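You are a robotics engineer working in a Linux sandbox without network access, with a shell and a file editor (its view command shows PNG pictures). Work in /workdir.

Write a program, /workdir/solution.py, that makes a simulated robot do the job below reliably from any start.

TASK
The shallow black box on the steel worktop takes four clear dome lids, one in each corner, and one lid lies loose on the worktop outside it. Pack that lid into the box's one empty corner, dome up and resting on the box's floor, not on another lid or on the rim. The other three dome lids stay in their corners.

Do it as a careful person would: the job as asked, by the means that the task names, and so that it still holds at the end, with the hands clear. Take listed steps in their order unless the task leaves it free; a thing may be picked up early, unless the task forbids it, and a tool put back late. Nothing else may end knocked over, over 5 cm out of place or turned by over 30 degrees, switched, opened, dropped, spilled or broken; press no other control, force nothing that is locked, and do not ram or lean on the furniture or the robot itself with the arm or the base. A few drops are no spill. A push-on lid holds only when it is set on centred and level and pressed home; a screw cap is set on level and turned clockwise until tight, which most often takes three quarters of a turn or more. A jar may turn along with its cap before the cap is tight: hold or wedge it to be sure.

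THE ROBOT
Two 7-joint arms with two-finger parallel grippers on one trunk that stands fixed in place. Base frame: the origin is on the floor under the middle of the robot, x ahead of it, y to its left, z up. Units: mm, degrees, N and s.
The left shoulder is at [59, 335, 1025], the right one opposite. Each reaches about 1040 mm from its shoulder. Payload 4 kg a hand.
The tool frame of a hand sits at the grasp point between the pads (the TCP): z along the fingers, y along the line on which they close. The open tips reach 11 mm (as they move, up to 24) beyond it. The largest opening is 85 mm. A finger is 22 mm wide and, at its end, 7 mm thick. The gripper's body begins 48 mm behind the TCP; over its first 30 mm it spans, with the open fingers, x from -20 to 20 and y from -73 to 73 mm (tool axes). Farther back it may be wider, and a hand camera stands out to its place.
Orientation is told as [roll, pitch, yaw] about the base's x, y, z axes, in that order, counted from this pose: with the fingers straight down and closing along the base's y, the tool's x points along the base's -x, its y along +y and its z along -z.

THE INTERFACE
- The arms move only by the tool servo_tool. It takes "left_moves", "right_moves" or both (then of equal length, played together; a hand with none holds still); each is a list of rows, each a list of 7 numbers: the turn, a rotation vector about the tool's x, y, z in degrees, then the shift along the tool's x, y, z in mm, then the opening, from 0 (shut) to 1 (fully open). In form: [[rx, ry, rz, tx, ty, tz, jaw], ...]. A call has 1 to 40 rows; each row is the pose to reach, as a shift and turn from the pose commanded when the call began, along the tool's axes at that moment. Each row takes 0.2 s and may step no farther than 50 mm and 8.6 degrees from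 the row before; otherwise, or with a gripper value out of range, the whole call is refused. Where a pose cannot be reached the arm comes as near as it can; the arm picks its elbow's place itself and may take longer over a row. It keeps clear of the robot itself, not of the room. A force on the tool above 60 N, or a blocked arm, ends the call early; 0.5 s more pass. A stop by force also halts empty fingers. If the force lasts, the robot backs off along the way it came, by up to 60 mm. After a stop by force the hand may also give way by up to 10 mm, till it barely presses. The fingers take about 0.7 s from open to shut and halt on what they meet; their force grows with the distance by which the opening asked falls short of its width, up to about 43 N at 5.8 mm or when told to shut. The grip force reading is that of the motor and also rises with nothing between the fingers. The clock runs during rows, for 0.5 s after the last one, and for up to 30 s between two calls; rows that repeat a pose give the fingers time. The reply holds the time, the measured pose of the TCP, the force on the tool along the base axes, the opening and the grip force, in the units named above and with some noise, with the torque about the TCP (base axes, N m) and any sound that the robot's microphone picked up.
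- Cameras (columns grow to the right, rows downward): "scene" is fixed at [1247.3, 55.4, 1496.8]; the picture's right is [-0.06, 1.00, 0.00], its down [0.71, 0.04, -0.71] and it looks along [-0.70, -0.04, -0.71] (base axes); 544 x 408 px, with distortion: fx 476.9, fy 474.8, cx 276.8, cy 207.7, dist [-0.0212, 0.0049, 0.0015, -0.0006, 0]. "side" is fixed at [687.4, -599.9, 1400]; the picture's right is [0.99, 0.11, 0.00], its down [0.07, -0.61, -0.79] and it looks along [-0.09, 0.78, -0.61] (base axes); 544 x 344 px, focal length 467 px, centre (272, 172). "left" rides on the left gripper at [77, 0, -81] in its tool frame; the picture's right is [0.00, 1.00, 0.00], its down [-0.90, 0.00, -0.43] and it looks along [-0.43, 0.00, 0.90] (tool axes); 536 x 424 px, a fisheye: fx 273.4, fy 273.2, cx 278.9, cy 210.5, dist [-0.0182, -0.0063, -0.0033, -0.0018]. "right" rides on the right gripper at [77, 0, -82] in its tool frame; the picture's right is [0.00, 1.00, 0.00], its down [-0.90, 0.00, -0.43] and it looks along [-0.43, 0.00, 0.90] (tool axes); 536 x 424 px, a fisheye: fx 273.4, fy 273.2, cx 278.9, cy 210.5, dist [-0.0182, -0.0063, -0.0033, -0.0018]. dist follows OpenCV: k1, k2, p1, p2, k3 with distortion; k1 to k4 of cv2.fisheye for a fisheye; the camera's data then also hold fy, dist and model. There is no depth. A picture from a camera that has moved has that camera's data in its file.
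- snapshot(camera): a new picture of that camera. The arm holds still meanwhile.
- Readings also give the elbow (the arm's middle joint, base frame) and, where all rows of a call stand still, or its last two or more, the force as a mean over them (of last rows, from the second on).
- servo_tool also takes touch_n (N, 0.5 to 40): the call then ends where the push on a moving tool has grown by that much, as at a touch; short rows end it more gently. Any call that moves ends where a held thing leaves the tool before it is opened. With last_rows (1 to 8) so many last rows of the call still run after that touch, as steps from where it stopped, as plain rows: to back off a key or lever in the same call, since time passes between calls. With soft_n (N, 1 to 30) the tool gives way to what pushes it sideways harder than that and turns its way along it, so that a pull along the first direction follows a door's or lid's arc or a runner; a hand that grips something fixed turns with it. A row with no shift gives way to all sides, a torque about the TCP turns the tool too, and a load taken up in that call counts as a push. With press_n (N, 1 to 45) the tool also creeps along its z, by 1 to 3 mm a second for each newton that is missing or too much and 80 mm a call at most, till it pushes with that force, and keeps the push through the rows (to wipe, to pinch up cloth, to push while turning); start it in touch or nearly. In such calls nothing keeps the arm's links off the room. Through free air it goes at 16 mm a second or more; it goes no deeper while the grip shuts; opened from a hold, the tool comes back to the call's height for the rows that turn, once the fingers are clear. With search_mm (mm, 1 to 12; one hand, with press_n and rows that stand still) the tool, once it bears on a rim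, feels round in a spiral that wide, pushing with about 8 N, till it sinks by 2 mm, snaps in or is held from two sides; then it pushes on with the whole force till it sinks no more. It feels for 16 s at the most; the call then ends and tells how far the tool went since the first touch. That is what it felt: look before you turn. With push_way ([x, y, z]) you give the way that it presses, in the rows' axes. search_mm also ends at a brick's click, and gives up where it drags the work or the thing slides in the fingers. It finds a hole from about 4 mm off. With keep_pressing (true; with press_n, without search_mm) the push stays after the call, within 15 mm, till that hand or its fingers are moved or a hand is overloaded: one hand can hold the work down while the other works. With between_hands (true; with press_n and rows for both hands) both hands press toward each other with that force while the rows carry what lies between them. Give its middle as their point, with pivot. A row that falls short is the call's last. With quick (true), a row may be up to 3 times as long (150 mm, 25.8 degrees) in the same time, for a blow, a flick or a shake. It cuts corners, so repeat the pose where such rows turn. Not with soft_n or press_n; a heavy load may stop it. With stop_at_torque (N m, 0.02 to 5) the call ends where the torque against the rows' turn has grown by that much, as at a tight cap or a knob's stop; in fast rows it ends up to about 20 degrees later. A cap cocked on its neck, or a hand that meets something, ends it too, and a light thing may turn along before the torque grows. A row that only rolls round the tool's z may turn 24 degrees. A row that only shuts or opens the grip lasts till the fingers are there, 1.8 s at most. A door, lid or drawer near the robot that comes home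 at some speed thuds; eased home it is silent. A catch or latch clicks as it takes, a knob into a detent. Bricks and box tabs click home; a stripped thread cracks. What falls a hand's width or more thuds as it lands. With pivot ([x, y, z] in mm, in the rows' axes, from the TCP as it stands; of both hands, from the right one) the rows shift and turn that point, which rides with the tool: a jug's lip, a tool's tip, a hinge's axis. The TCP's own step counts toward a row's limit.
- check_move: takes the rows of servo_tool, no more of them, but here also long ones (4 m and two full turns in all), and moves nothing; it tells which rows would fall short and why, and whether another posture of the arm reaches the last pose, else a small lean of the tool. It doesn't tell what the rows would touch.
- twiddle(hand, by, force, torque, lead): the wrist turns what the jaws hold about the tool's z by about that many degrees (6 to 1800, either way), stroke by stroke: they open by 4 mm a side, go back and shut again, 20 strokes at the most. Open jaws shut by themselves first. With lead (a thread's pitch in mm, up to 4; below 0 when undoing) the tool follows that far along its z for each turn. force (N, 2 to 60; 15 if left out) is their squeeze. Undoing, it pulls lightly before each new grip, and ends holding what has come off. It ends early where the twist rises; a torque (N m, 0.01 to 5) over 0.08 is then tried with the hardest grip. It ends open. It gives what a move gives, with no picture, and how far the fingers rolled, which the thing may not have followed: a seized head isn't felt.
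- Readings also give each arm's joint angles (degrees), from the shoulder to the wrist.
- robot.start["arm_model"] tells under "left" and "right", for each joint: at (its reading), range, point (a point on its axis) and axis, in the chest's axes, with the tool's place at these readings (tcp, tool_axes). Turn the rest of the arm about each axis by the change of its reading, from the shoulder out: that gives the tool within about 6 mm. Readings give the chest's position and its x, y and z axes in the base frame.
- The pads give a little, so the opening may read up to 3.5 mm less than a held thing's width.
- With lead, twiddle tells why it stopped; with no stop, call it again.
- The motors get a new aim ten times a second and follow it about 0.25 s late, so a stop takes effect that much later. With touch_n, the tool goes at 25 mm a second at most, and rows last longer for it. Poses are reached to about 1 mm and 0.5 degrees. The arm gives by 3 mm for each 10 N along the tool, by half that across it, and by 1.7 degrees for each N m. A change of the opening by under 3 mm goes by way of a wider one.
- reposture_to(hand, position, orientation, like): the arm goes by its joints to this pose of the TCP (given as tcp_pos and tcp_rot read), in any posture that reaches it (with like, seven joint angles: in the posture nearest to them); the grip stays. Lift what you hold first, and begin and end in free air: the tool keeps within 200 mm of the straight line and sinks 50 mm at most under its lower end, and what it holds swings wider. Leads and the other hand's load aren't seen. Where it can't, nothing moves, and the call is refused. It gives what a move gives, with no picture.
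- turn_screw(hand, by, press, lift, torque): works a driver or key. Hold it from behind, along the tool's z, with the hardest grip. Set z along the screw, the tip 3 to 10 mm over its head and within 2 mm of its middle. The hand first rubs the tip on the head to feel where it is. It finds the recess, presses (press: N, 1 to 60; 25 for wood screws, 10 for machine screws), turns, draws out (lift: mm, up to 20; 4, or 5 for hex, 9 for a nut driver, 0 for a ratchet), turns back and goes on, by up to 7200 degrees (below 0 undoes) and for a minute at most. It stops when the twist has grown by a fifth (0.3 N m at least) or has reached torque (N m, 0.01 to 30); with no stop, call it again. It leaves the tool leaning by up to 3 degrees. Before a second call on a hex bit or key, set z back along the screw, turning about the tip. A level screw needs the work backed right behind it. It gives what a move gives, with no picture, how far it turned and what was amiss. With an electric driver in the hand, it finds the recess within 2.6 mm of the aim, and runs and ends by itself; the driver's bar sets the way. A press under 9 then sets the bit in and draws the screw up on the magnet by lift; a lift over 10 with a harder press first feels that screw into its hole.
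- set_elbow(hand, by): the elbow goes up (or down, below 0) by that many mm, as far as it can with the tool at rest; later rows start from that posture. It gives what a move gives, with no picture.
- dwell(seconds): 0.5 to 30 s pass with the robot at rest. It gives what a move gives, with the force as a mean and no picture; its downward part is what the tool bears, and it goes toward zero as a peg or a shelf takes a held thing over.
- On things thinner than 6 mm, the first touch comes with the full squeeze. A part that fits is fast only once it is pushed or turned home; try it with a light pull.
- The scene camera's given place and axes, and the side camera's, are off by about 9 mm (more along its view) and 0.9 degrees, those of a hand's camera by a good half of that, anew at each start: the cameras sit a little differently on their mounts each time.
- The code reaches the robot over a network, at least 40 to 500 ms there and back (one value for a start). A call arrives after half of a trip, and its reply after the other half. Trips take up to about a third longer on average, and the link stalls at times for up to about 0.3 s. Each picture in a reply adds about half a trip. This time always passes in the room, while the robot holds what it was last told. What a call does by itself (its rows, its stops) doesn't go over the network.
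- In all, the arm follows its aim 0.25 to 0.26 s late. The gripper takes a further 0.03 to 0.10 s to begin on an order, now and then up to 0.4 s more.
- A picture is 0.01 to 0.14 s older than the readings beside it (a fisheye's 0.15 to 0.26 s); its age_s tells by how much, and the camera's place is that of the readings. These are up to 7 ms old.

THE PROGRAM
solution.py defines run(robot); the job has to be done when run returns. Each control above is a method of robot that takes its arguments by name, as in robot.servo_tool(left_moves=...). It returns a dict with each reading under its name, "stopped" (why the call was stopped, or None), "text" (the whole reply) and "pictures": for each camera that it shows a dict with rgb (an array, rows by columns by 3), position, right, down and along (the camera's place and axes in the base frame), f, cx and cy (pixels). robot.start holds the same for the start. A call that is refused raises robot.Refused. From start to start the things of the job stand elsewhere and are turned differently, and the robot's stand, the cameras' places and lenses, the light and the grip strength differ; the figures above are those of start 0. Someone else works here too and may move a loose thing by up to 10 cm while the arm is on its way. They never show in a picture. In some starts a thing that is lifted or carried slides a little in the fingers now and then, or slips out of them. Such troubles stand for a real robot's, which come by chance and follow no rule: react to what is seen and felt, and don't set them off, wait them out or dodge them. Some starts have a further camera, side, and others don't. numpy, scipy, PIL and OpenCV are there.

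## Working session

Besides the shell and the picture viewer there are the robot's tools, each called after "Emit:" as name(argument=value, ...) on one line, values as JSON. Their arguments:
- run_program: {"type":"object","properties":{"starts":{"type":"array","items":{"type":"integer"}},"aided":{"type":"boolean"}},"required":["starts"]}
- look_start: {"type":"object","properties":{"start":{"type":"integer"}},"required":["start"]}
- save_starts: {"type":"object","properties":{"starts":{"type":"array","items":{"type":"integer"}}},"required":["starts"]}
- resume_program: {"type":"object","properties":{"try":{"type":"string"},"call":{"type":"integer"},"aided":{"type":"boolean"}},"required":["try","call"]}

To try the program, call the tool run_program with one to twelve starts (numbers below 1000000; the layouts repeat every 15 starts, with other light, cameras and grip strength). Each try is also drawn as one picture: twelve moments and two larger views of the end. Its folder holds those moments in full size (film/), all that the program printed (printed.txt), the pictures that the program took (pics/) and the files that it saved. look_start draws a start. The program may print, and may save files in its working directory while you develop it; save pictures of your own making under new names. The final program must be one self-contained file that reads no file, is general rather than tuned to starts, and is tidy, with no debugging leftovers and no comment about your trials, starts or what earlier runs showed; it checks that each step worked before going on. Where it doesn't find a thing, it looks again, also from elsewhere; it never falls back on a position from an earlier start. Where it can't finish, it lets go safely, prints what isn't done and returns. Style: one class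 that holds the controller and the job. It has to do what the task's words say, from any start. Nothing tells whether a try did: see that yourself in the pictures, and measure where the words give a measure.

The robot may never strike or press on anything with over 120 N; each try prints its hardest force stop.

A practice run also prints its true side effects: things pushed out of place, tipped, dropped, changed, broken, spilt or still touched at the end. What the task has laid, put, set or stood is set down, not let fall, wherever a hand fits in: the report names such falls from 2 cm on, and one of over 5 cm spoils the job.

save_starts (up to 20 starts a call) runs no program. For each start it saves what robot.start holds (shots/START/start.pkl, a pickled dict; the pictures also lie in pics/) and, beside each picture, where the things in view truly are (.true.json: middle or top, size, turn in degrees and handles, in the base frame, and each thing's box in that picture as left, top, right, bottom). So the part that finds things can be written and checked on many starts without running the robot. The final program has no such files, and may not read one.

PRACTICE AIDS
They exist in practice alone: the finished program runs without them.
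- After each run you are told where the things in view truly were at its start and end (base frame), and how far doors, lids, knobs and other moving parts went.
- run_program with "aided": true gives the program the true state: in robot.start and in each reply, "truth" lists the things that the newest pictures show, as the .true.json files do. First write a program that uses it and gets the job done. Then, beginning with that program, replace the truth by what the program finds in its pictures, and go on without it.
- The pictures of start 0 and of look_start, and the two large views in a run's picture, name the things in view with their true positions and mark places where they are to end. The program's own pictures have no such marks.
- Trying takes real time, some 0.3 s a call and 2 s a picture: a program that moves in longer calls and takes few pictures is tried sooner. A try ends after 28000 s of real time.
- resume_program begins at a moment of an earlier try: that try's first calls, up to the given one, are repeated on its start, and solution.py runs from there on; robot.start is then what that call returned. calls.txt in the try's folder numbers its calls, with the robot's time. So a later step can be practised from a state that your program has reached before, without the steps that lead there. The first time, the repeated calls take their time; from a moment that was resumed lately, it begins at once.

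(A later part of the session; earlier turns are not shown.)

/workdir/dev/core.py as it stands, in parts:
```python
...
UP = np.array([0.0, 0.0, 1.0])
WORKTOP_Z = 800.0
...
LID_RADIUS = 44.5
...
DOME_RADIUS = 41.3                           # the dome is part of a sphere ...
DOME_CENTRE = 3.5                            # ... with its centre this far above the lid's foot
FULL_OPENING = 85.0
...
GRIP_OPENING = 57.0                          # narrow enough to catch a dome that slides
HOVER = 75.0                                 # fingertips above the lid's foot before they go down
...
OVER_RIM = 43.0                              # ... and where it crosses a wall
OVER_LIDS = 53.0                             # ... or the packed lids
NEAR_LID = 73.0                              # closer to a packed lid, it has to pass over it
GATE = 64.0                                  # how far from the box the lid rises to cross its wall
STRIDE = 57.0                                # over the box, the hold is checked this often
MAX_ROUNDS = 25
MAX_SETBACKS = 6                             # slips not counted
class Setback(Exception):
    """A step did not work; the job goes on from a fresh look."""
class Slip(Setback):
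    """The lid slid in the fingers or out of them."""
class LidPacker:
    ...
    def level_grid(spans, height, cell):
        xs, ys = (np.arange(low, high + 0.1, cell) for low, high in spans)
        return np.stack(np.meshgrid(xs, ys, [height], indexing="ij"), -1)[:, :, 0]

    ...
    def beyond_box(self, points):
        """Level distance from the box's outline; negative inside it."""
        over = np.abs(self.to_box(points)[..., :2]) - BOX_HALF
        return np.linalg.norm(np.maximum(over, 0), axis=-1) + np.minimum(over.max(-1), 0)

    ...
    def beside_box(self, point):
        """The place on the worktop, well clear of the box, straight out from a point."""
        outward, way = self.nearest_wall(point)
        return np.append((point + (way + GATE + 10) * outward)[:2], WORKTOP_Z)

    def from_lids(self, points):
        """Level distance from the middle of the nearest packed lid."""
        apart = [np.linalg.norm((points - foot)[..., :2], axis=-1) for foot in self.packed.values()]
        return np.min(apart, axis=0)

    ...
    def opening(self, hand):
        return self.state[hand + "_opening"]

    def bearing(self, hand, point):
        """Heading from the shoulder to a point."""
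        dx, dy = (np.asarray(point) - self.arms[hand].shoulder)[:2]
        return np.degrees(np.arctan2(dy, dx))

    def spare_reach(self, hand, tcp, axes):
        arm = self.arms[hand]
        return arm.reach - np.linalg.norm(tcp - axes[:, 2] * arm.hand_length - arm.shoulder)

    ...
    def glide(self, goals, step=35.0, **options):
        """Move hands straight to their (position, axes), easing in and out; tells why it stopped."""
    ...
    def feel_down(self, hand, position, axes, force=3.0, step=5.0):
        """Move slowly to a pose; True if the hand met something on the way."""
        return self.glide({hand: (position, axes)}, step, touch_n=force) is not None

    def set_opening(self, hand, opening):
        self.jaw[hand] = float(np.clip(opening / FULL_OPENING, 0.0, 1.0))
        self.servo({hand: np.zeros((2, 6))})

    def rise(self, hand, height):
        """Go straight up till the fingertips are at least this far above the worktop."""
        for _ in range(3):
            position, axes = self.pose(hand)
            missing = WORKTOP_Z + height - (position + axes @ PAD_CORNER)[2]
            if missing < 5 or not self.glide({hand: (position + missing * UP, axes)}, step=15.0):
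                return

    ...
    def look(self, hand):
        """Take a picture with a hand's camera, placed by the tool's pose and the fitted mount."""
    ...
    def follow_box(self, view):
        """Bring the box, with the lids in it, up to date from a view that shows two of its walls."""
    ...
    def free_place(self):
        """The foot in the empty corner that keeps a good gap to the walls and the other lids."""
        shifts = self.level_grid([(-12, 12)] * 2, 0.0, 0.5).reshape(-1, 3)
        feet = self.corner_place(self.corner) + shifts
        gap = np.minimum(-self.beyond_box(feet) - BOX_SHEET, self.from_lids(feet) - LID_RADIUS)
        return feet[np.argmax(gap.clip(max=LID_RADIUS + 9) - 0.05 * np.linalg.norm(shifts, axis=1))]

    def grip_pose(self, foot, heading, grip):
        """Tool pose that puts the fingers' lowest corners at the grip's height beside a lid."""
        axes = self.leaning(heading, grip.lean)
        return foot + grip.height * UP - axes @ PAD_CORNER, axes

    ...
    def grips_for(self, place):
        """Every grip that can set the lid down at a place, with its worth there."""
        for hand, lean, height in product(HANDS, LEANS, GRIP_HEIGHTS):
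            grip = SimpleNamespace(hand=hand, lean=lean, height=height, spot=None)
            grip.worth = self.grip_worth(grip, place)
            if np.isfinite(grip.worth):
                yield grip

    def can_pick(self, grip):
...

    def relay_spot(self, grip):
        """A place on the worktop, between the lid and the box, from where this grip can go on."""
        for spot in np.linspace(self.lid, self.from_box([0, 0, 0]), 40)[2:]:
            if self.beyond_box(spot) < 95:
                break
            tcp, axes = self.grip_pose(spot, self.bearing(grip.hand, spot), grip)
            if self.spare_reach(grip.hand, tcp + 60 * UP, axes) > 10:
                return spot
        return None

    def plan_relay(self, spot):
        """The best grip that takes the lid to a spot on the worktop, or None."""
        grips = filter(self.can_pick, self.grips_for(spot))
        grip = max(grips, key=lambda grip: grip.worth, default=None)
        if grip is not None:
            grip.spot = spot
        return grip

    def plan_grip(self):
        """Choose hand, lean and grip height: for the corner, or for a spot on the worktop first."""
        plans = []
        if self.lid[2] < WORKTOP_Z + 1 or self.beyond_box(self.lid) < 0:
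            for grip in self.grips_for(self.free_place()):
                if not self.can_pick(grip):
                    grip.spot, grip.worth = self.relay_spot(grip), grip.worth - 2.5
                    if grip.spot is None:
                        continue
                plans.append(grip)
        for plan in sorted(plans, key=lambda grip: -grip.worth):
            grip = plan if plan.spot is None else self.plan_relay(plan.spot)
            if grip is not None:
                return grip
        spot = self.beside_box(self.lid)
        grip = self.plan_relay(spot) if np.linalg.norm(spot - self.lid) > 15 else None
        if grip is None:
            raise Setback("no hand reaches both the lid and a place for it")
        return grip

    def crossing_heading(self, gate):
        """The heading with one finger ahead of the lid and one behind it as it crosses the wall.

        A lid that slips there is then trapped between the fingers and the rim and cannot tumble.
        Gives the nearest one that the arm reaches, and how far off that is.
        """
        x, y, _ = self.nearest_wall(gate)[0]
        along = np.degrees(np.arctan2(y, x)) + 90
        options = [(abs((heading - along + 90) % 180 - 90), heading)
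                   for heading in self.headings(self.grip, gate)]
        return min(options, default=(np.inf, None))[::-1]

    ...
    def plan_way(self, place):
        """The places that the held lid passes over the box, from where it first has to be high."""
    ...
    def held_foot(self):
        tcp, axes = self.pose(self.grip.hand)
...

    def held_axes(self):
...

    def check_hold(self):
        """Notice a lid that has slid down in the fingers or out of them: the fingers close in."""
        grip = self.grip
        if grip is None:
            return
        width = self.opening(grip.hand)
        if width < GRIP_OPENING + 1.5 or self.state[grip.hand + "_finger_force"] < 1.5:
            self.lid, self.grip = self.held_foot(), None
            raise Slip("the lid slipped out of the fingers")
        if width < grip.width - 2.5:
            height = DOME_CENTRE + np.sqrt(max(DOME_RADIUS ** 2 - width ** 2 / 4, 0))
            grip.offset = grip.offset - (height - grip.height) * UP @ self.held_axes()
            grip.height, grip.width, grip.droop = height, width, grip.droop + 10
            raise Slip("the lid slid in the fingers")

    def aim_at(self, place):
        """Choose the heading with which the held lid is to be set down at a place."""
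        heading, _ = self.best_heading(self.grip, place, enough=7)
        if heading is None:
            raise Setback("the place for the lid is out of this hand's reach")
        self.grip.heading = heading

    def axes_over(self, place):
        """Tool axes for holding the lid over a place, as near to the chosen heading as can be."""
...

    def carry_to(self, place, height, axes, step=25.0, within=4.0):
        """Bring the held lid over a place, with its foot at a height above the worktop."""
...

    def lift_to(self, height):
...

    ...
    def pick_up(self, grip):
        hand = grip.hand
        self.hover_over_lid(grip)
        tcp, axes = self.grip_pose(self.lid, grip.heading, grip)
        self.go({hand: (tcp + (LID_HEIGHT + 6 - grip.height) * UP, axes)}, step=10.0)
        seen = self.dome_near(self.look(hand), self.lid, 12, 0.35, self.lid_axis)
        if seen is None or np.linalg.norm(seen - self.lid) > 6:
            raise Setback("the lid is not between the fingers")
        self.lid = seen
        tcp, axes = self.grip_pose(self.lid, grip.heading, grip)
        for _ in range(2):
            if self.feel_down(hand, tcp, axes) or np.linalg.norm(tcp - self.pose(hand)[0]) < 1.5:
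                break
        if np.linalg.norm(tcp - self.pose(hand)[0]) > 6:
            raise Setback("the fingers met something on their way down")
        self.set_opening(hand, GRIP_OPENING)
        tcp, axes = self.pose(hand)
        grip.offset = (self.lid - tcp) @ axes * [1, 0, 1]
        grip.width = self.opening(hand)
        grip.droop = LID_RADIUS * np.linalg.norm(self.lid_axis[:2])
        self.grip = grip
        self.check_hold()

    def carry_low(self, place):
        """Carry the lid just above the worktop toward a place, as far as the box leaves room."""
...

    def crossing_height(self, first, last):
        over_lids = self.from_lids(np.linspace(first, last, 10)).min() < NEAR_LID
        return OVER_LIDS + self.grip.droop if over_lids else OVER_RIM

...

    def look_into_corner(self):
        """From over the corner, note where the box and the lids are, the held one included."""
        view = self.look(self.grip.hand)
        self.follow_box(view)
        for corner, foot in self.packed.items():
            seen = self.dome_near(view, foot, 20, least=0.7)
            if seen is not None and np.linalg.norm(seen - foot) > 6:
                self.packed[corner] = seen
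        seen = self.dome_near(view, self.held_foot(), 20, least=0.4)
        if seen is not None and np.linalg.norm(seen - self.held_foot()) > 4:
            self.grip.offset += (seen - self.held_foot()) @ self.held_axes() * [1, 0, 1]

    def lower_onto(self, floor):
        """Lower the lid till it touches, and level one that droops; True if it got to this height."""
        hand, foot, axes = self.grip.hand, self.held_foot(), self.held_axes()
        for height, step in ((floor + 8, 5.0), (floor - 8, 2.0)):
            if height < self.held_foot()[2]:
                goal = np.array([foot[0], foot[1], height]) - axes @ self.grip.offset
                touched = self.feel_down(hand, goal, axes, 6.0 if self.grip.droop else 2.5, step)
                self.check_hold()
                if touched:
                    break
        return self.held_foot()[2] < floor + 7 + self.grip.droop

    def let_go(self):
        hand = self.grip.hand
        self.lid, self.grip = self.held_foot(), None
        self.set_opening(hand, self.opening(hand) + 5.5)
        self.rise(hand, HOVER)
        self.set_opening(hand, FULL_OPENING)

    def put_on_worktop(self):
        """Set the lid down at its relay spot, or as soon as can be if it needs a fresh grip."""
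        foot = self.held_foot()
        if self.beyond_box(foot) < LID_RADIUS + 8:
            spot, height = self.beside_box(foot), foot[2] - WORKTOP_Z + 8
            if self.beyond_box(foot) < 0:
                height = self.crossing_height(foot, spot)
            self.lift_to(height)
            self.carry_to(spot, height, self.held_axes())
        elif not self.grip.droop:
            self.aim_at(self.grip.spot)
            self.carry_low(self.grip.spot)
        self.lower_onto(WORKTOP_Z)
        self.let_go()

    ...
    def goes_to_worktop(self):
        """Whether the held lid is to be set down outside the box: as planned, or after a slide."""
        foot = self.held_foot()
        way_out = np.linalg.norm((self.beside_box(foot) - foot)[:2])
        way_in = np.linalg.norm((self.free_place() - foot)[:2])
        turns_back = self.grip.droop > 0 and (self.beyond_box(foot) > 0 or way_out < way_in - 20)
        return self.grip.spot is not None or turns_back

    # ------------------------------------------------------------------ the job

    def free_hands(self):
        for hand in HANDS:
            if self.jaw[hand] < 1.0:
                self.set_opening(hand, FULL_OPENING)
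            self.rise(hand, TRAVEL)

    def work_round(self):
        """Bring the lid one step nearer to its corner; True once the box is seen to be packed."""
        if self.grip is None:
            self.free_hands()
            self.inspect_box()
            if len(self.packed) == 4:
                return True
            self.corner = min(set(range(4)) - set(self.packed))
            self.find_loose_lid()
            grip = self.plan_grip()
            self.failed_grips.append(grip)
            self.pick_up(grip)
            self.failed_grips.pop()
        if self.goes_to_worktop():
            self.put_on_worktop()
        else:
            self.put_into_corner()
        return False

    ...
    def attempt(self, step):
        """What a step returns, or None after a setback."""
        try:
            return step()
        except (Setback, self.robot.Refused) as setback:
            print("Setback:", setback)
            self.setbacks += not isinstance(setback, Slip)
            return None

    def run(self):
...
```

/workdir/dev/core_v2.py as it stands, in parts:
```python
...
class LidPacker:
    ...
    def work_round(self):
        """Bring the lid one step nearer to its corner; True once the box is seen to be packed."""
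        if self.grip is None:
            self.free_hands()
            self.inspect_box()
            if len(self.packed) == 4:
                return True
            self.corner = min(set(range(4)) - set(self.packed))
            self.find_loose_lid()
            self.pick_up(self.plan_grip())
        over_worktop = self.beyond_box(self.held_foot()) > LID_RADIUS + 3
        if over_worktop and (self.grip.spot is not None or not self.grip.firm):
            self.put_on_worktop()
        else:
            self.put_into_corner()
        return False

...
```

```bash
cd /workdir/dev && python - <<'EOF'
s=open('core.py').read()
def rep(a,b,new):
    global s
    i=s.index(a); j=s.index(b,i); s=s[:i]+new+s[j:]
def sub(old,new):
    global s
    assert s.count(old)==1,(old,s.count(old)); s=s.replace(old,new)

sub('''GATE = 64.0                                  # how far from the box the lid rises to cross its wall
STRIDE = 57.0                                # over the box, the hold is checked this often
''','''GATE = 60.0                                  # how far from the box the lid rises to cross its wall
BRUSH = 1.5                                  # a push that is still too weak to shift the box, in N
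''')
sub("(way + GATE + 10)","(way + GATE + 15)")

rep("    def relay_spot(self, grip):","    def crossing_heading",'''    def relay_spot(self, grip):
        """The free place on the worktop, nearest to the lid, from where this grip can go on."""
        (x, y, _), (box_x, box_y, _) = self.lid, self.box
        spans = (min(x, box_x) - 20, x), (min(y, box_y - 220), max(y, box_y))
        spots = self.level_grid(spans, WORKTOP_Z, 10.0).reshape(-1, 3)
        spots = spots[self.beyond_box(spots) > 95]
        for spot in spots[np.linalg.norm(spots - self.lid, axis=1).argsort()]:
            tcp, axes = self.grip_pose(spot, self.bearing(grip.hand, spot), grip)
            if self.spare_reach(grip.hand, tcp + 60 * UP, axes) > 10:
                return spot
        return None

    def plan_relay(self, spot):
        """The best grip that takes the lid to a spot on the worktop, or None."""
        if spot is None or np.linalg.norm(spot - self.lid) < 10:
            return None
        grips = filter(self.can_pick, self.grips_for(spot))
        grip = max(grips, key=lambda grip: grip.worth, default=None)
        if grip is not None:
            grip.spot = spot
        return grip

    def plan_grip(self):
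        """Choose hand, lean and grip height: for the corner, or for a spot on the worktop first."""
        leans_outside = self.lid[2] > WORKTOP_Z + 1 and self.beyond_box(self.lid) > 0
        plans = [] if leans_outside else self.grips_for(self.free_place())
        for plan in sorted(plans, key=lambda grip: -grip.worth - 2.5 * self.can_pick(grip)):
            grip = plan if self.can_pick(plan) else self.plan_relay(self.relay_spot(plan))
            if grip is not None:
                return grip
        grip = self.plan_relay(self.beside_box(self.lid))
        if grip is None:
            raise Setback("no hand reaches both the lid and a place for it")
        return grip

''')

rep("    def check_hold(self):","    def aim_at",'''    def has_slid(self):
        """Notice a lid that has slid down in the fingers or out of them: the fingers close in."""
        grip = self.grip
        width = self.opening(grip.hand)
        if width < GRIP_OPENING + 1.5 or self.state[grip.hand + "_finger_force"] < 1.5:
            self.lid, self.grip = self.held_foot(), None
            raise Slip("the lid slipped out of the fingers")
        if width > grip.width - 2.5:
            return False
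        height = DOME_CENTRE + np.sqrt(max(DOME_RADIUS ** 2 - width ** 2 / 4, 0))
        grip.offset = grip.offset - (height - grip.height) * UP @ self.held_axes()
        grip.height, grip.width, grip.droop = height, width, grip.droop + 10
        return True

    def check_hold(self):
        if self.grip is not None and self.has_slid():
            raise Slip("the lid slid in the fingers")

''')

sub('''        self.lid = seen
        tcp, axes = self.grip_pose(self.lid, grip.heading, grip)
''','''        self.lid = seen
        self.failed_grips.append(grip)       # till the lid is felt to be held
        tcp, axes = self.grip_pose(self.lid, grip.heading, grip)
''')
sub('''        self.grip = grip
        self.check_hold()
''','''        grip.trail = [self.lid]
        self.grip = grip
        self.check_hold()
        self.failed_grips.pop()
''')
sub('''            grip = self.plan_grip()
            self.failed_grips.append(grip)
            self.pick_up(grip)
            self.failed_grips.pop()
''','''            self.pick_up(self.plan_grip())
''')

rep("    def crossing_height(self","    def look_into_corner",'''    def feel_over(self, place, height, axes):
        """Carry the lid gently to over a place, and a little higher whenever it brushes the box."""
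        hand = self.grip.hand
        for height in height + np.arange(0, 25, 4):
            self.lift_to(height)
            if self.state.get(hand + "_mean force", self.state[hand + "_ft_force"])[2] > BRUSH:
                continue
            goal = np.array([place[0], place[1], WORKTOP_Z + height]) - axes @ self.grip.offset
            brushed = self.glide({hand: (goal, axes)}, step=20.0, touch_n=BRUSH)
            self.check_hold()
            if not brushed:
                return
        raise Setback("the lid does not pass over the box")

    def carry_over(self, place):
        """Carry the lid straight to a place, just above the walls and the lids on its way."""
        foot, axes = self.held_foot(), self.axes_over(place)
        over_lids = self.from_lids(np.linspace(foot, place, 30)).min() < NEAR_LID
        self.feel_over(place, OVER_LIDS + self.grip.droop if over_lids else OVER_RIM, axes)

''')

sub('''                touched = self.feel_down(hand, goal, axes, 6.0 if self.grip.droop else 2.5, step)
                self.check_hold()
''','''                touched = self.feel_down(hand, goal, axes, 6.0 if self.grip.droop else 2.5, step)
                self.has_slid()
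''')
sub('''        self.set_opening(hand, self.opening(hand) + 5.5)
        self.rise(hand, HOVER)
        self.set_opening(hand, FULL_OPENING)
''','''        loose = self.opening(hand) + 5.5
        self.set_opening(hand, loose if loose < FULL_OPENING - 4 else FULL_OPENING)
        self.rise(hand, HOVER)
''')

rep("    def put_on_worktop(self):","    # ------------------------------------------------------------------ the job",'''    def way_out(self):
        """The places that lead the held lid back from the box, the way it came."""
        first, *passed = self.grip.trail
        flat_inside = self.beyond_box(first) < -LID_RADIUS
        return [*passed[::-1], first if flat_inside else self.beside_box(first)]

    def put_on_worktop(self):
        """Set the lid down at its relay spot, or as soon as can be if it needs a fresh grip."""
        foot = self.held_foot()
        if self.beyond_box(foot) < 0:
            for place in self.way_out():
                self.carry_over(place)
        elif self.beyond_box(foot) < LID_RADIUS + 8:
            self.feel_over(self.beside_box(foot), foot[2] - WORKTOP_Z + 8, self.held_axes())
        elif not self.grip.droop:
            self.aim_at(self.grip.spot)
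            self.carry_low(self.grip.spot)
        self.lower_onto(WORKTOP_Z)
        self.let_go()

    def bring_over_corner(self):
        """Carry the lid low up to the box, then over its wall and on to the empty corner."""
        grip, place = self.grip, self.free_place()
        gate, *way = self.plan_way(place)
        if self.beyond_box(self.held_foot()) > LID_RADIUS - 2:
            heading, _ = self.crossing_heading(gate)
            if heading is not None:
                grip.heading = heading
            self.carry_low(gate)
            self.follow_box(self.look(grip.hand))
            if np.linalg.norm(self.free_place() - place) > 12:
                raise Setback("the box has moved")
            if np.linalg.norm((gate - self.held_foot())[:2]) > 20:
                self.carry_over(gate)
            grip.trail = [gate]
        for stop in way[:-1]:
            self.carry_over(stop)
            grip.trail.append(stop)
        self.carry_over(place)

    def put_into_corner(self):
        self.bring_over_corner()
        for _ in range(3):
            self.aim_at(self.free_place())
            self.carry_over(self.free_place())
            self.look_into_corner()
            place = self.free_place()
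            if np.linalg.norm((place - self.held_foot())[:2]) < 12:
                self.carry_to(place, OVER_RIM, self.held_axes(), step=8.0, within=2.0)
                if self.lower_onto(place[2]):
                    self.let_go()
                    return
        raise Setback("the lid does not go down into the corner")

    def goes_to_worktop(self):
        """Whether the held lid is to be set down outside the box: as planned, or after a slide."""
        foot = self.held_foot()
        way_out = np.linalg.norm((self.way_out()[-1] - foot)[:2])
        way_in = np.linalg.norm((self.free_place() - foot)[:2])
        turns_back = self.grip.droop > 0 and (self.beyond_box(foot) > 0 or way_out < way_in - 20)
        return self.grip.spot is not None or turns_back

''')
sub('''            self.setbacks += not isinstance(setback, Slip)
            return None
''','''            if not isinstance(setback, Slip):
                self.setbacks += 1
                if self.grip is not None:
                    self.grip.spot = self.held_foot()
            return None
''')
open('core.py','w').write(s)
EOF
grep -n "def relay_spot" -A12 core.py | head -20; python -c "import core"
```

```text
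701:    def relay_spot(self, grip):
702-        """The free place on the worktop, nearest to the lid, from where this grip can go on."""
703-        (x, y, _), (box_x, box_y, _) = self.lid, self.box
704-        spans = (min(x, box_x) - 20, x), (min(y, box_y - 220), max(y, box_y))
705-        spots = self.level_grid(spans, WORKTOP_Z, 10.0).reshape(-1, 3)
706-        spots = spots[self.beyond_box(spots) > 95]
707-        for spot in spots[np.linalg.norm(spots - self.lid, axis=1).argsort()]:
708-            tcp, axes = self.grip_pose(spot, self.bearing(grip.hand, spot), grip)
709-            if self.spare_reach(grip.hand, tcp + 60 * UP, axes) > 10:
710-                return spot
711-        return None
712-
713-    def plan_relay(self, spot):
```

```bash
cd /workdir/dev && python - <<'EOF'
s=open('core.py').read()
def sub(old,new):
    global s
    assert s.count(old)==1,(old,s.count(old)); s=s.replace(old,new)
sub("(min(y, box_y - 220), max(y, box_y))","(min(y, box_y) - 60, max(y, box_y) + 60)")
sub("    def feel_over(self, place, height, axes):","    def feel_over(self, place, least_height, axes):")
sub("for height in height + np.arange(0, 25, 4):","for height in least_height + np.arange(0, 25, 4):")
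open('core.py','w').write(s)
EOF
cat core.py harness.py > ../solution.py
```

```text
(no output)
```

Emit:
run_program(starts=[7,8,9,10,11,12,13,14,2,3,5,0], aided=true)

```text
start 7: the program ran to its end; ended at 105 s after 35 calls; force stops 0; side effects: none; picture: runs/022_start7/film.png
truly, at the start (base frame, mm): dome lid middle [797.0, -180.0, 822.0], turned -99.0 degrees; lid caddy middle [866.0, 116.0, 818.0], turned 95.0 degrees; dome lid middle [811.0, 166.0, 825.0], turned 95.0 degrees; dome lid middle [821.0, 57.0, 825.0], turned 95.0 degrees
truly, at the end (base frame, mm): dome lid middle [918.0, 64.0, 825.0], turned -99.0 degrees; lid caddy middle [866.0, 116.0, 818.0], turned 95.0 degrees
truly, parts that move: kettle switch turns from 0 (shut) to 14 (open) degrees: 0 at the start, 0 to 0 on the way, 0 at the end; kettle lid turns from 0 (shut) to 82 (open) degrees: -0 at the start, -0 to -0 on the way, -0 at the end
Done: four lids stand in the box.

start 8: the program ran to its end; ended at 82 s after 34 calls; force stops 0; side effects: none; picture: runs/022_start8/film.png
truly, at the start (base frame, mm): dome lid middle [801.0, -279.0, 822.0], turned 141.0 degrees; lid caddy middle [823.0, -28.0, 818.0], turned 7.0 degrees; coffee cup middle [811.0, -587.0, 834.0], turned -178.0 degrees
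truly, at the end (base frame, mm): dome lid middle [774.0, -83.0, 825.0], turned -168.0 degrees; lid caddy middle [823.0, -28.0, 818.0], turned 7.0 degrees; coffee cup middle [811.0, -587.0, 834.0], turned -178.0 degrees
truly, parts that move: kettle switch turns from 0 (shut) to 14 (open) degrees: 0 at the start, 0 to 0 on the way, 0 at the end; kettle lid turns from 0 (shut) to 82 (open) degrees: -0 at the start, -0 to -0 on the way, -0 at the end
Done: four lids stand in the box.

start 9: the program ran to its end; ended at 157 s after 61 calls; force stops 0; side effects: none; picture: runs/022_start9/film.png
truly, at the start (base frame, mm): dome lid middle [840.0, -368.0, 822.0], turned -126.0 degrees; lid caddy middle [888.0, 62.0, 818.0], turned 124.0 degrees; dome lid middle [816.0, 79.0, 825.0], turned 124.0 degrees
truly, at the end (base frame, mm): dome lid middle [958.0, 45.0, 825.0], turned -91.0 degrees; lid caddy middle [888.0, 62.0, 818.0], turned 124.0 degrees
truly, parts that move: kettle switch turns from 0 (shut) to 14 (open) degrees: 0 at the start, 0 to 0 on the way, 0 at the end; kettle lid turns from 0 (shut) to 82 (open) degrees: -0 at the start, -0 to -0 on the way, -0 at the end
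Done: four lids stand in the box.

start 10: the program ran to its end; ended at 149 s after 61 calls; force stops 0; side effects: none; picture: runs/022_start10/film.png
truly, at the start (base frame, mm): dome lid middle [931.0, -135.0, 822.0], turned 10.0 degrees; lid caddy middle [829.0, 334.0, 818.0], turned 123.0 degrees; dome lid middle [757.0, 353.0, 825.0], turned 123.0 degrees; dome lid middle [817.0, 261.0, 825.0], turned 123.0 degrees
truly, at the end (base frame, mm): dome lid middle [901.0, 313.0, 825.0], turned 37.0 degrees; lid caddy middle [829.0, 334.0, 818.0], turned 123.0 degrees; dome lid middle [757.0, 353.0, 825.0], turned 123.0 degrees; dome lid middle [841.0, 407.0, 825.0], turned 123.0 degrees; dome lid middle [817.0, 261.0, 825.0], turned 123.0 degrees; coffee cup middle [811.0, -587.0, 834.0], turned -178.0 degrees
truly, parts that move: kettle switch turns from 0 (shut) to 14 (open) degrees: 0 at the start, 0 to 0 on the way, 0 at the end; kettle lid turns from 0 (shut) to 82 (open) degrees: -0 at the start, -0 to -0 on the way, -0 at the end
Done: four lids stand in the box.

start 11: the program ran to its end; ended at 102 s after 36 calls; force stops 0; side effects: none; picture: runs/022_start11/film.png
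truly, at the start (base frame, mm): dome lid middle [777.0, -5.0, 822.0], turned 40.0 degrees; lid caddy middle [837.0, 239.0, 818.0], turned -172.0 degrees; dome lid middle [776.0, 281.0, 825.0], turned -172.0 degrees
truly, at the end (base frame, mm): dome lid middle [886.0, 294.0, 825.0], turned 25.0 degrees; lid caddy middle [837.0, 239.0, 818.0], turned -172.0 degrees; dome lid middle [776.0, 281.0, 825.0], turned -172.0 degrees; dome lid middle [790.0, 182.0, 825.0], turned -172.0 degrees; coffee cup middle [811.0, -587.0, 834.0], turned -178.0 degrees
truly, parts that move: kettle switch turns from 0 (shut) to 14 (open) degrees: 0 at the start, 0 to 0 on the way, 0 at the end; kettle lid turns from 0 (shut) to 82 (open) degrees: -0 at the start, -0 to -0 on the way, -0 at the end
Done: four lids stand in the box.

start 12: the program ran to its end; ended at 179 s after 91 calls; force stops 0; side effects: none; picture: runs/022_start12/film.png
truly, at the start (base frame, mm): dome lid middle [802.0, 63.0, 822.0], turned -37.0 degrees; lid caddy middle [832.0, 321.0, 818.0], turned 94.0 degrees; dome lid middle [779.0, 373.0, 825.0], turned 94.0 degrees; dome lid middle [786.0, 263.0, 825.0], turned 94.0 degrees
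truly, at the end (base frame, mm): dome lid middle [885.0, 268.0, 825.0], turned 46.0 degrees; lid caddy middle [832.0, 321.0, 818.0], turned 94.0 degrees; dome lid middle [779.0, 373.0, 825.0], turned 94.0 degrees; dome lid middle [786.0, 263.0, 825.0], turned 94.0 degrees; coffee cup middle [811.0, -587.0, 834.0], turned -178.0 degrees; dome lid middle [878.0, 379.0, 825.0], turned 94.0 degrees
truly, parts that move: kettle switch turns from 0 (shut) to 14 (open) degrees: 0 at the start, 0 to 0 on the way, 0 at the end; kettle lid turns from 0 (shut) to 82 (open) degrees: -0 at the start, -0 to -0 on the way, -0 at the end
Setback: the lid slipped out of the fingers
Setback: the lid slipped out of the fingers
Setback: the lid slipped out of the fingers
Done: four lids stand in the box.

start 13: the program ran to its end; ended at 239 s after 94 calls; force stops 0; side effects: none; picture: runs/022_start13/film.png
truly, at the start (base frame, mm): dome lid middle [812.0, -91.0, 822.0], turned -71.0 degrees; lid caddy middle [830.0, 290.0, 818.0], turned -159.0 degrees; dome lid middle [761.0, 316.0, 825.0], turned -159.0 degrees; dome lid middle [797.0, 223.0, 825.0], turned -159.0 degrees
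truly, at the end (base frame, mm): dome lid middle [862.0, 358.0, 825.0], turned 0.0 degrees; lid caddy middle [830.0, 291.0, 818.0], turned -159.0 degrees; dome lid middle [761.0, 326.0, 825.0], turned -152.0 degrees; dome lid middle [791.0, 246.0, 825.0], turned -152.0 degrees
truly, parts that move: kettle switch turns from 0 (shut) to 14 (open) degrees: 0 at the start, 0 to 0 on the way, 0 at the end; kettle lid turns from 0 (shut) to 82 (open) degrees: -0 at the start, -0 to -0 on the way, -0 at the end
Setback: the lid has been moved out of this hand's reach
Setback: the lid slid in the fingers
Done: four lids stand in the box.

start 14: the program ran to its end; ended at 366 s after 143 calls; force stops 0; side effects: none; picture: runs/022_start14/film.png
truly, at the start (base frame, mm): dome lid middle [785.0, -311.0, 822.0], turned 65.0 degrees; lid caddy middle [871.0, 220.0, 818.0], turned -96.0 degrees
truly, at the end (base frame, mm): dome lid middle [827.0, 47.0, 822.0], turned 105.0 degrees; lid caddy middle [871.0, 220.0, 818.0], turned -96.0 degrees; coffee cup middle [811.0, -587.0, 834.0], turned -178.0 degrees
truly, parts that move: kettle switch turns from 0 (shut) to 14 (open) degrees: 0 at the start, 0 to 0 on the way, 0 at the end; kettle lid turns from 0 (shut) to 82 (open) degrees: -0 at the start, -0 to -0 on the way, -0 at the end
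Setback: the lid slid in the fingers
Setback: the lid slid in the fingers
Setback: the lid has been moved out of this hand's reach
Setback: the lid slid in the fingers
Setback: the lid has been moved out of this hand's reach
Setback: the lid has been moved out of this hand's reach
Setback: the lid has been moved out of this hand's reach
Setback: the lid has been moved out of this hand's reach
Setback: the lid has been moved out of this hand's reach
Not done: the lid is not packed into its corner.

start 2: the program ran to its end; ended at 143 s after 61 calls; force stops 0; side effects: none; picture: runs/022_start2/film.png
truly, at the start (base frame, mm): dome lid middle [803.0, -130.0, 822.0], turned -83.0 degrees; lid caddy middle [773.0, 253.0, 818.0], turned -176.0 degrees; dome lid middle [715.0, 299.0, 825.0], turned -176.0 degrees; dome lid middle [722.0, 199.0, 825.0], turned -176.0 degrees; dome lid middle [831.0, 207.0, 825.0], turned -176.0 degrees; coffee cup middle [761.0, -587.0, 834.0], turned -178.0 degrees
truly, at the end (base frame, mm): dome lid middle [827.0, 306.0, 825.0], turned -12.0 degrees; lid caddy middle [773.0, 253.0, 818.0], turned -176.0 degrees; dome lid middle [715.0, 299.0, 825.0], turned -176.0 degrees; dome lid middle [720.0, 199.0, 825.0], turned -176.0 degrees; coffee cup middle [761.0, -587.0, 834.0], turned -178.0 degrees; dome lid middle [832.0, 206.0, 825.0], turned -176.0 degrees
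truly, parts that move: kettle switch turns from 0 (shut) to 14 (open) degrees: 0 at the start, 0 to 0 on the way, 0 at the end; kettle lid turns from 0 (shut) to 82 (open) degrees: -0 at the start, -0 to -0 on the way, -0 at the end
Setback: the lid slid in the fingers
Setback: the lid slid in the fingers
Done: four lids stand in the box.

start 3: the program ran to its end; ended at 87 s after 33 calls; force stops 0; side effects: none; picture: runs/022_start3/film.png
truly, at the start (base frame, mm): dome lid middle [766.0, -25.0, 822.0], turned -31.0 degrees; lid caddy middle [808.0, 373.0, 818.0], turned 120.0 degrees; dome lid middle [737.0, 395.0, 825.0], turned 120.0 degrees; dome lid middle [793.0, 300.0, 825.0], turned 120.0 degrees; dome lid middle [824.0, 446.0, 825.0], turned 120.0 degrees; coffee cup middle [811.0, -537.0, 834.0], turned -178.0 degrees
truly, at the end (base frame, mm): dome lid middle [880.0, 352.0, 825.0], turned -28.0 degrees; lid caddy middle [808.0, 373.0, 818.0], turned 120.0 degrees; dome lid middle [737.0, 395.0, 825.0], turned 120.0 degrees; dome lid middle [793.0, 300.0, 825.0], turned 120.0 degrees; dome lid middle [824.0, 446.0, 825.0], turned 120.0 degrees; coffee cup middle [811.0, -537.0, 834.0], turned -178.0 degrees
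truly, parts that move: kettle switch turns from 0 (shut) to 14 (open) degrees: 0 at the start, 0 to 0 on the way, 0 at the end; kettle lid turns from 0 (shut) to 82 (open) degrees: -0 at the start, -0 to -0 on the way, -0 at the end
Setback: the lid slipped out of the fingers
Done: four lids stand in the box.

start 5: the program ran to its end; ended at 165 s after 60 calls; force stops 0; side effects: none; picture: runs/022_start5/film.png
truly, at the start (base frame, mm): dome lid middle [853.0, -204.0, 822.0], turned 100.0 degrees; lid caddy middle [901.0, 291.0, 818.0], turned -11.0 degrees; dome lid middle [857.0, 351.0, 825.0], turned -11.0 degrees
truly, at the end (base frame, mm): dome lid middle [839.0, 255.0, 825.0], turned 177.0 degrees; lid caddy middle [901.0, 291.0, 818.0], turned -11.0 degrees; dome lid middle [857.0, 351.0, 825.0], turned -11.0 degrees; coffee cup middle [861.0, -537.0, 834.0], turned -178.0 degrees
truly, parts that move: kettle switch turns from 0 (shut) to 14 (open) degrees: 0 at the start, 0 to 0 on the way, 0 at the end; kettle lid turns from 0 (shut) to 82 (open) degrees: -0 at the start, -0 to -0 on the way, -0 at the end
Done: four lids stand in the box.

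start 0: the program ran to its end; ended at 150 s after 62 calls; force stops 0; side effects: none; picture: runs/022_start0/film.png
truly, at the start (base frame, mm): dome lid middle [820.0, -122.0, 822.0], turned -117.0 degrees; lid caddy middle [802.0, 164.0, 818.0], turned 2.0 degrees; dome lid middle [745.0, 212.0, 825.0], turned 2.0 degrees; dome lid middle [855.0, 216.0, 825.0], turned 2.0 degrees; dome lid middle [859.0, 116.0, 825.0], turned 2.0 degrees
truly, at the end (base frame, mm): dome lid middle [752.0, 116.0, 825.0], turned -158.0 degrees; lid caddy middle [803.0, 160.0, 818.0], turned 2.0 degrees; dome lid middle [747.0, 210.0, 825.0], turned 2.0 degrees; coffee cup middle [761.0, -637.0, 834.0], turned -178.0 degrees
truly, parts that move: kettle switch turns from 0 (shut) to 14 (open) degrees: 0 at the start, 0 to 0 on the way, 0 at the end; kettle lid turns from 0 (shut) to 82 (open) degrees: -0 at the start, -0 to -0 on the way, -0 at the end
Setback: the lid slid in the fingers
Setback: the lid slipped out of the fingers
Setback: the lid slid in the fingers
Done: four lids stand in the box.
```

```bash
cd /workdir/runs && cat > ../dev/t.sh <<'EOF'
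#!/bin/bash
# compact trace: t.sh run [from] [to]
sed -e 's/np.float64//g; s/array//g; s/namespace//; s/stopped in row \([0-9]*\) ([a-z]* hand): the force.*/TOUCH\1/; s/stopped in row \([0-9]*\) ([a-z]* hand): the held.*/LEFT\1/; s/\.0\([],)]\)/\1/g; s/\(worth=([-0-9]*\.[0-9]\)[0-9]*/\1/; s/  */ /g' /workdir/runs/$1/trace.txt | awk -v a=${2:-0} -v b=${3:-9999} '/^ #/{n=substr($1,2)+0} n>=a&&n<=b' | cut -c1-190
EOF
chmod +x ../dev/t.sh; ../dev/t.sh 022_start14 | grep -v "op 8[45]\.[0-9] 0\.[0-2] " | head -90
```

```text
 #3 snap left pic1 [([785, -311, 822], 0, 800), ([815, 171, 825], 0, 803), ([915, 160, 825], 0, 803), ([927, 269, 825], 0, 803)]
 #4 snap right pic2 [([785, -311, 822], 0, 800)]
 #7 snap left pic3 [([785, -311, 822], 0, 800)]
view_box_from_above (True, ([872.9, 219.1, 83.9]), {1: ([-55.8, 50.4, 3. ]), 2: ([-55.8, -51.3, 3. ]), 3: ([ 55.7, -51.1, 3. ])})
 #10 snap right pic4 [([785, -311, 822], 0, 800)]
 #12 snap right pic5 [([785, -311, 822], 0, 800)]
confirm_lid (([ 787.1, -311.2, 800. ]), ([ 0., 0., 100.]))
plan_grip (hand='right', lean=30, height=11, spot=([ 767.1, -121.2, 800. ]), worth=(0.5))
 #14 snap right pic6 [([785, -311, 822], 0, 800)]
 #16 snap right pic7 [([785, -311, 822], 0, 800)]
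hover_over_lid [ 784.7 -311.3 800. ]
 #18 snap right pic8 [([785, -311, 822], 0, 800)]
 #21 t61.2 right 2 [788.8, -312.1, 826.5] [-0.2, 30.1, -179.7] op 76.4 24.8 F [-0.7, -0.4, -0.6] 
pick_up (hand='right', lean=30, height=11, spot=([ 767.1, -121.2, 800. ]), worth=(0.5), heading=0, offset=([-17.1, -0. , 20.7]), width=76.4, droop=(0), trail=[([ 784.4, -311.3, 800. ])])
 #22 t62.9 right 4 [788.7, -311.8, 844.2] [-0.2, 30.1, -179.7] op 76.4 24.7 F [0.2, -0.3, 0.3] 
 #23 t66.2 right 12 [771.7, -119.6, 845.1] [-0.1, 30, -165.3] op 69.8 24.8 F [-0.4, -0.7, 0.1] 
work_round SETBACK the lid slid in the fingers
 #24 t68.8 right 9 [771.9, -119.9, 839.5] [-0.5, 30.3, -165.6] op 69.8 25.2 F [0.2, 0, 1.2] TOUCH9
lower_onto (np.True_, ([ 767.7, -120.7, 798.4]))
 #25 t70.6 right 2 [772, -119.9, 839.5] [-0.5, 30.3, -165.6] op 75.7 0.0 F [-1.1, -0.5, -0.3] 
 #26 t72.6 right 6 [772.1, -120.2, 890.5] [-0.5, 30.3, -165.6] op 75.7 0.2 F [0.2, 0.4, -0.5] 
work_round False
 #32 snap left pic9 [([769, -120, 822], 0, 800)]
view_box_from_above (True, ([873.4, 219.2, 83.9]), {1: ([-55.9, 50.3, 3. ]), 2: ([-55.8, -51.4, 3. ]), 3: ([ 55.8, -51.1, 3. ])})
 #35 snap right pic10 [([769, -120, 822], 0, 800)]
 #37 snap right pic11 [([769, -120, 822], 0, 800)]
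confirm_lid (([ 770.9, -119.7, 800. ]), ([ 0., 0., 100.]))
plan_grip (hand='left', lean=30, height=11, spot=None, worth=(-0.5))
 #40 snap left pic12 [([769, -120, 822], 0, 800)]
 #42 snap left pic13 [([769, -120, 822], 0, 800)]
hover_over_lid [ 768.4 -120.1 800. ]
 #44 snap left pic14 [([769, -120, 822], 0, 800)]
 #46 t129.3 left 2 [771.1, -122.6, 825.9] [0.1, 30.2, 145.3] op 77.0 24.6 F [0.1, -0.4, 0.7] 
pick_up (hand='left', lean=30, height=11, spot=None, worth=(-0.5), heading=-35, offset=([-16.3, -0. , 20.5]), width=77, droop=(0), trail=[([ 768.4, -119.8, 800. ])])
plan_way [([-175.3, 15.3, 3. ]), ([0., 0., 3.]), ([54.7, 48.5, 3. ])]
 #47 t131.1 left 4 [773.1, -123.1, 844.3] [0, 30.1, 145.3] op 77.0 24.4 F [1.3, 0.2, -0.6] 
 #48 t134.2 left 11 [840.2, 43.4, 843.4] [0, 30.1, 174.2] op 77.0 24.6 F [-0.2, 0.3, -0.1] 
 #49 snap left pic15 [([837, 43, 841], 1, 818)]
follow_box [870.7 220. 84. ]
 #50 t137.2 left 6 [840.5, 43, 878.9] [0, 30.1, 174.1] op 70.9 24.9 F [0.7, 0.2, 0.1] 
work_round SETBACK the lid slid in the fingers
 #51 t140.0 left 10 [843, 43.5, 847.4] [0, 30.1, 174.1] op 70.9 24.4 F [0.9, -0.6, 0] 
 #52 t143.6 left 12 [840.5, 42.6, 837.7] [0.5, 30.4, 174.5] op 70.9 24.6 F [-0.3, -1, 0.2] TOUCH12
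lower_onto (np.True_, ([836.9, 42.7, 798.1]))
 #53 t145.0 left 2 [840.5, 42.7, 837.6] [0.5, 30.4, 174.5] op 76.3 0.0 F [0.2, 0, -0.3] 
 #54 t147.0 left 6 [840.3, 43.8, 890.5] [0.5, 30.4, 174.5] op 76.3 0.1 F [1.1, 0.4, -0.2] 
work_round False
 #58 snap left pic16 [([838, 42, 822], 0, 800)]
view_box_from_above (True, ([872.5, 219.1, 83.8]), {1: ([-55.9, 50.1, 3. ]), 2: ([-55.7, -51.5, 3. ]), 3: ([ 55.6, -51.2, 3. ])})
 #60 snap left pic17 [([838, 42, 822], 0, 800)]
 #62 snap left pic18 [([838, 42, 822], 0, 800)]
confirm_lid (([840.5, 41.1, 800. ]), ([ 0., 0., 100.]))
plan_grip (hand='left', lean=30, height=11, spot=None, worth=(-0.5))
 #64 snap left pic19 [([754, 28, 822], 0, 800)]
hover_over_lid SETBACK the lid has been moved out of this hand's reach
pick_up SETBACK the lid has been moved out of this hand's reach
work_round SETBACK the lid has been moved out of this hand's reach
 #67 snap left pic20 [([754, 28, 822], 0, 800)]
view_box_from_above (True, ([873.1, 218.9, 83.8]), {1: ([-55.9, 50.3, 3. ]), 2: ([-55.8, -51.4, 3. ]), 3: ([ 55.8, -51.2, 3. ])})
 #69 snap left pic21 [([754, 28, 822], 0, 800)]
 #71 snap left pic22 [([754, 28, 822], 0, 800)]
confirm_lid (None, ([ 0., 0., 100.]))
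 #73 snap left pic23 [([754, 28, 822], 0, 800)]
 #74 snap right pic24 [([754, 28, 822], 0, 800)]
 #77 snap left pic25 [([754, 28, 822], 0, 800)]
 #79 snap left pic26 [([754, 28, 822], 0, 800)]
confirm_lid (([755.9, 26.8, 800. ]), ([ 0., 0., 100.]))
plan_grip (hand='left', lean=30, height=11, spot=None, worth=(-0.5))
 #81 snap left pic27 [([754, 28, 822], 0, 800)]
 #83 snap left pic28 [([754, 28, 822], 0, 800)]
hover_over_lid [753.4 28.1 800. ]
 #85 snap left pic29 [([754, 28, 822], 0, 800)]
 #87 t225.7 left 2 [758.4, 27.4, 826.8] [0, 29.9, 169.9] op 76.5 25.2 F [0, 0.4, 0.4] 
pick_up (hand='left', lean=30, height=11, spot=None, worth=(-0.5), heading=-10, offset=([-17.7, 0. , 20.7]), width=76.5, droop=(0), trail=[([753.5, 28.1, 800. ])])
plan_way [([-175.3, 15.3, 3. ]), ([0., 0., 3.]), ([54.7, 48.5, 3. ])]
 #88 t227.5 left 4 [758.2, 26.9, 844.9] [0, 29.9, 169.9] op 76.5 24.8 F [-0.1, 0.4, -0.1] 
 #89 t230.1 left 6 [833.3, 44.2, 847] [-0.5, 30.1, 174.4] op 65.7 23.5 F [-1.7, -0.5, 4.5] 
work_round SETBACK the lid slid in the fingers
 #90 t232.4 left 8 [833.1, 45, 846.8] [-0.6, 30.3, 174.3] op 65.7 23.4 F [1.2, 0.3, 2.3] TOUCH7
lower_onto (np.True_, ([828.4, 45.7, 802.4]))
 #91 t233.8 left 2 [831.5, 44.1, 846.4] [-0.1, 30.1, 174.5] op 71.7 0.0 F [0.6, -0.5, -0.8] 
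 #92 t235.6 left 5 [832.1, 44.9, 889] [-0.1, 30, 174.6] op 71.7 0.1 F [-0.6, -0.3, 0.1] 
work_round False
 #96 snap left pic30 [([827, 47, 822], 0, 800)]
view_box_from_above (True, ([873.1, 218.7, 83.8]), {1: ([-55.9, 50.3, 3. ]), 2: ([-55.8, -51.5, 3. ]), 3: ([ 55.7, -51.3, 3. ])})
 #98 snap left pic31 [([827, 47, 822], 0, 800)]
 #100 snap left pic32 [([827, 47, 822], 0, 800)]
confirm_lid (([829.8, 45.3, 800. ]), ([ 0., 0., 100.]))
plan_grip (hand='left', lean=30, height=11, spot=None, worth=(-0.5))
 #102 snap left pic33 [([827, 47, 822], 0, 800)]
```

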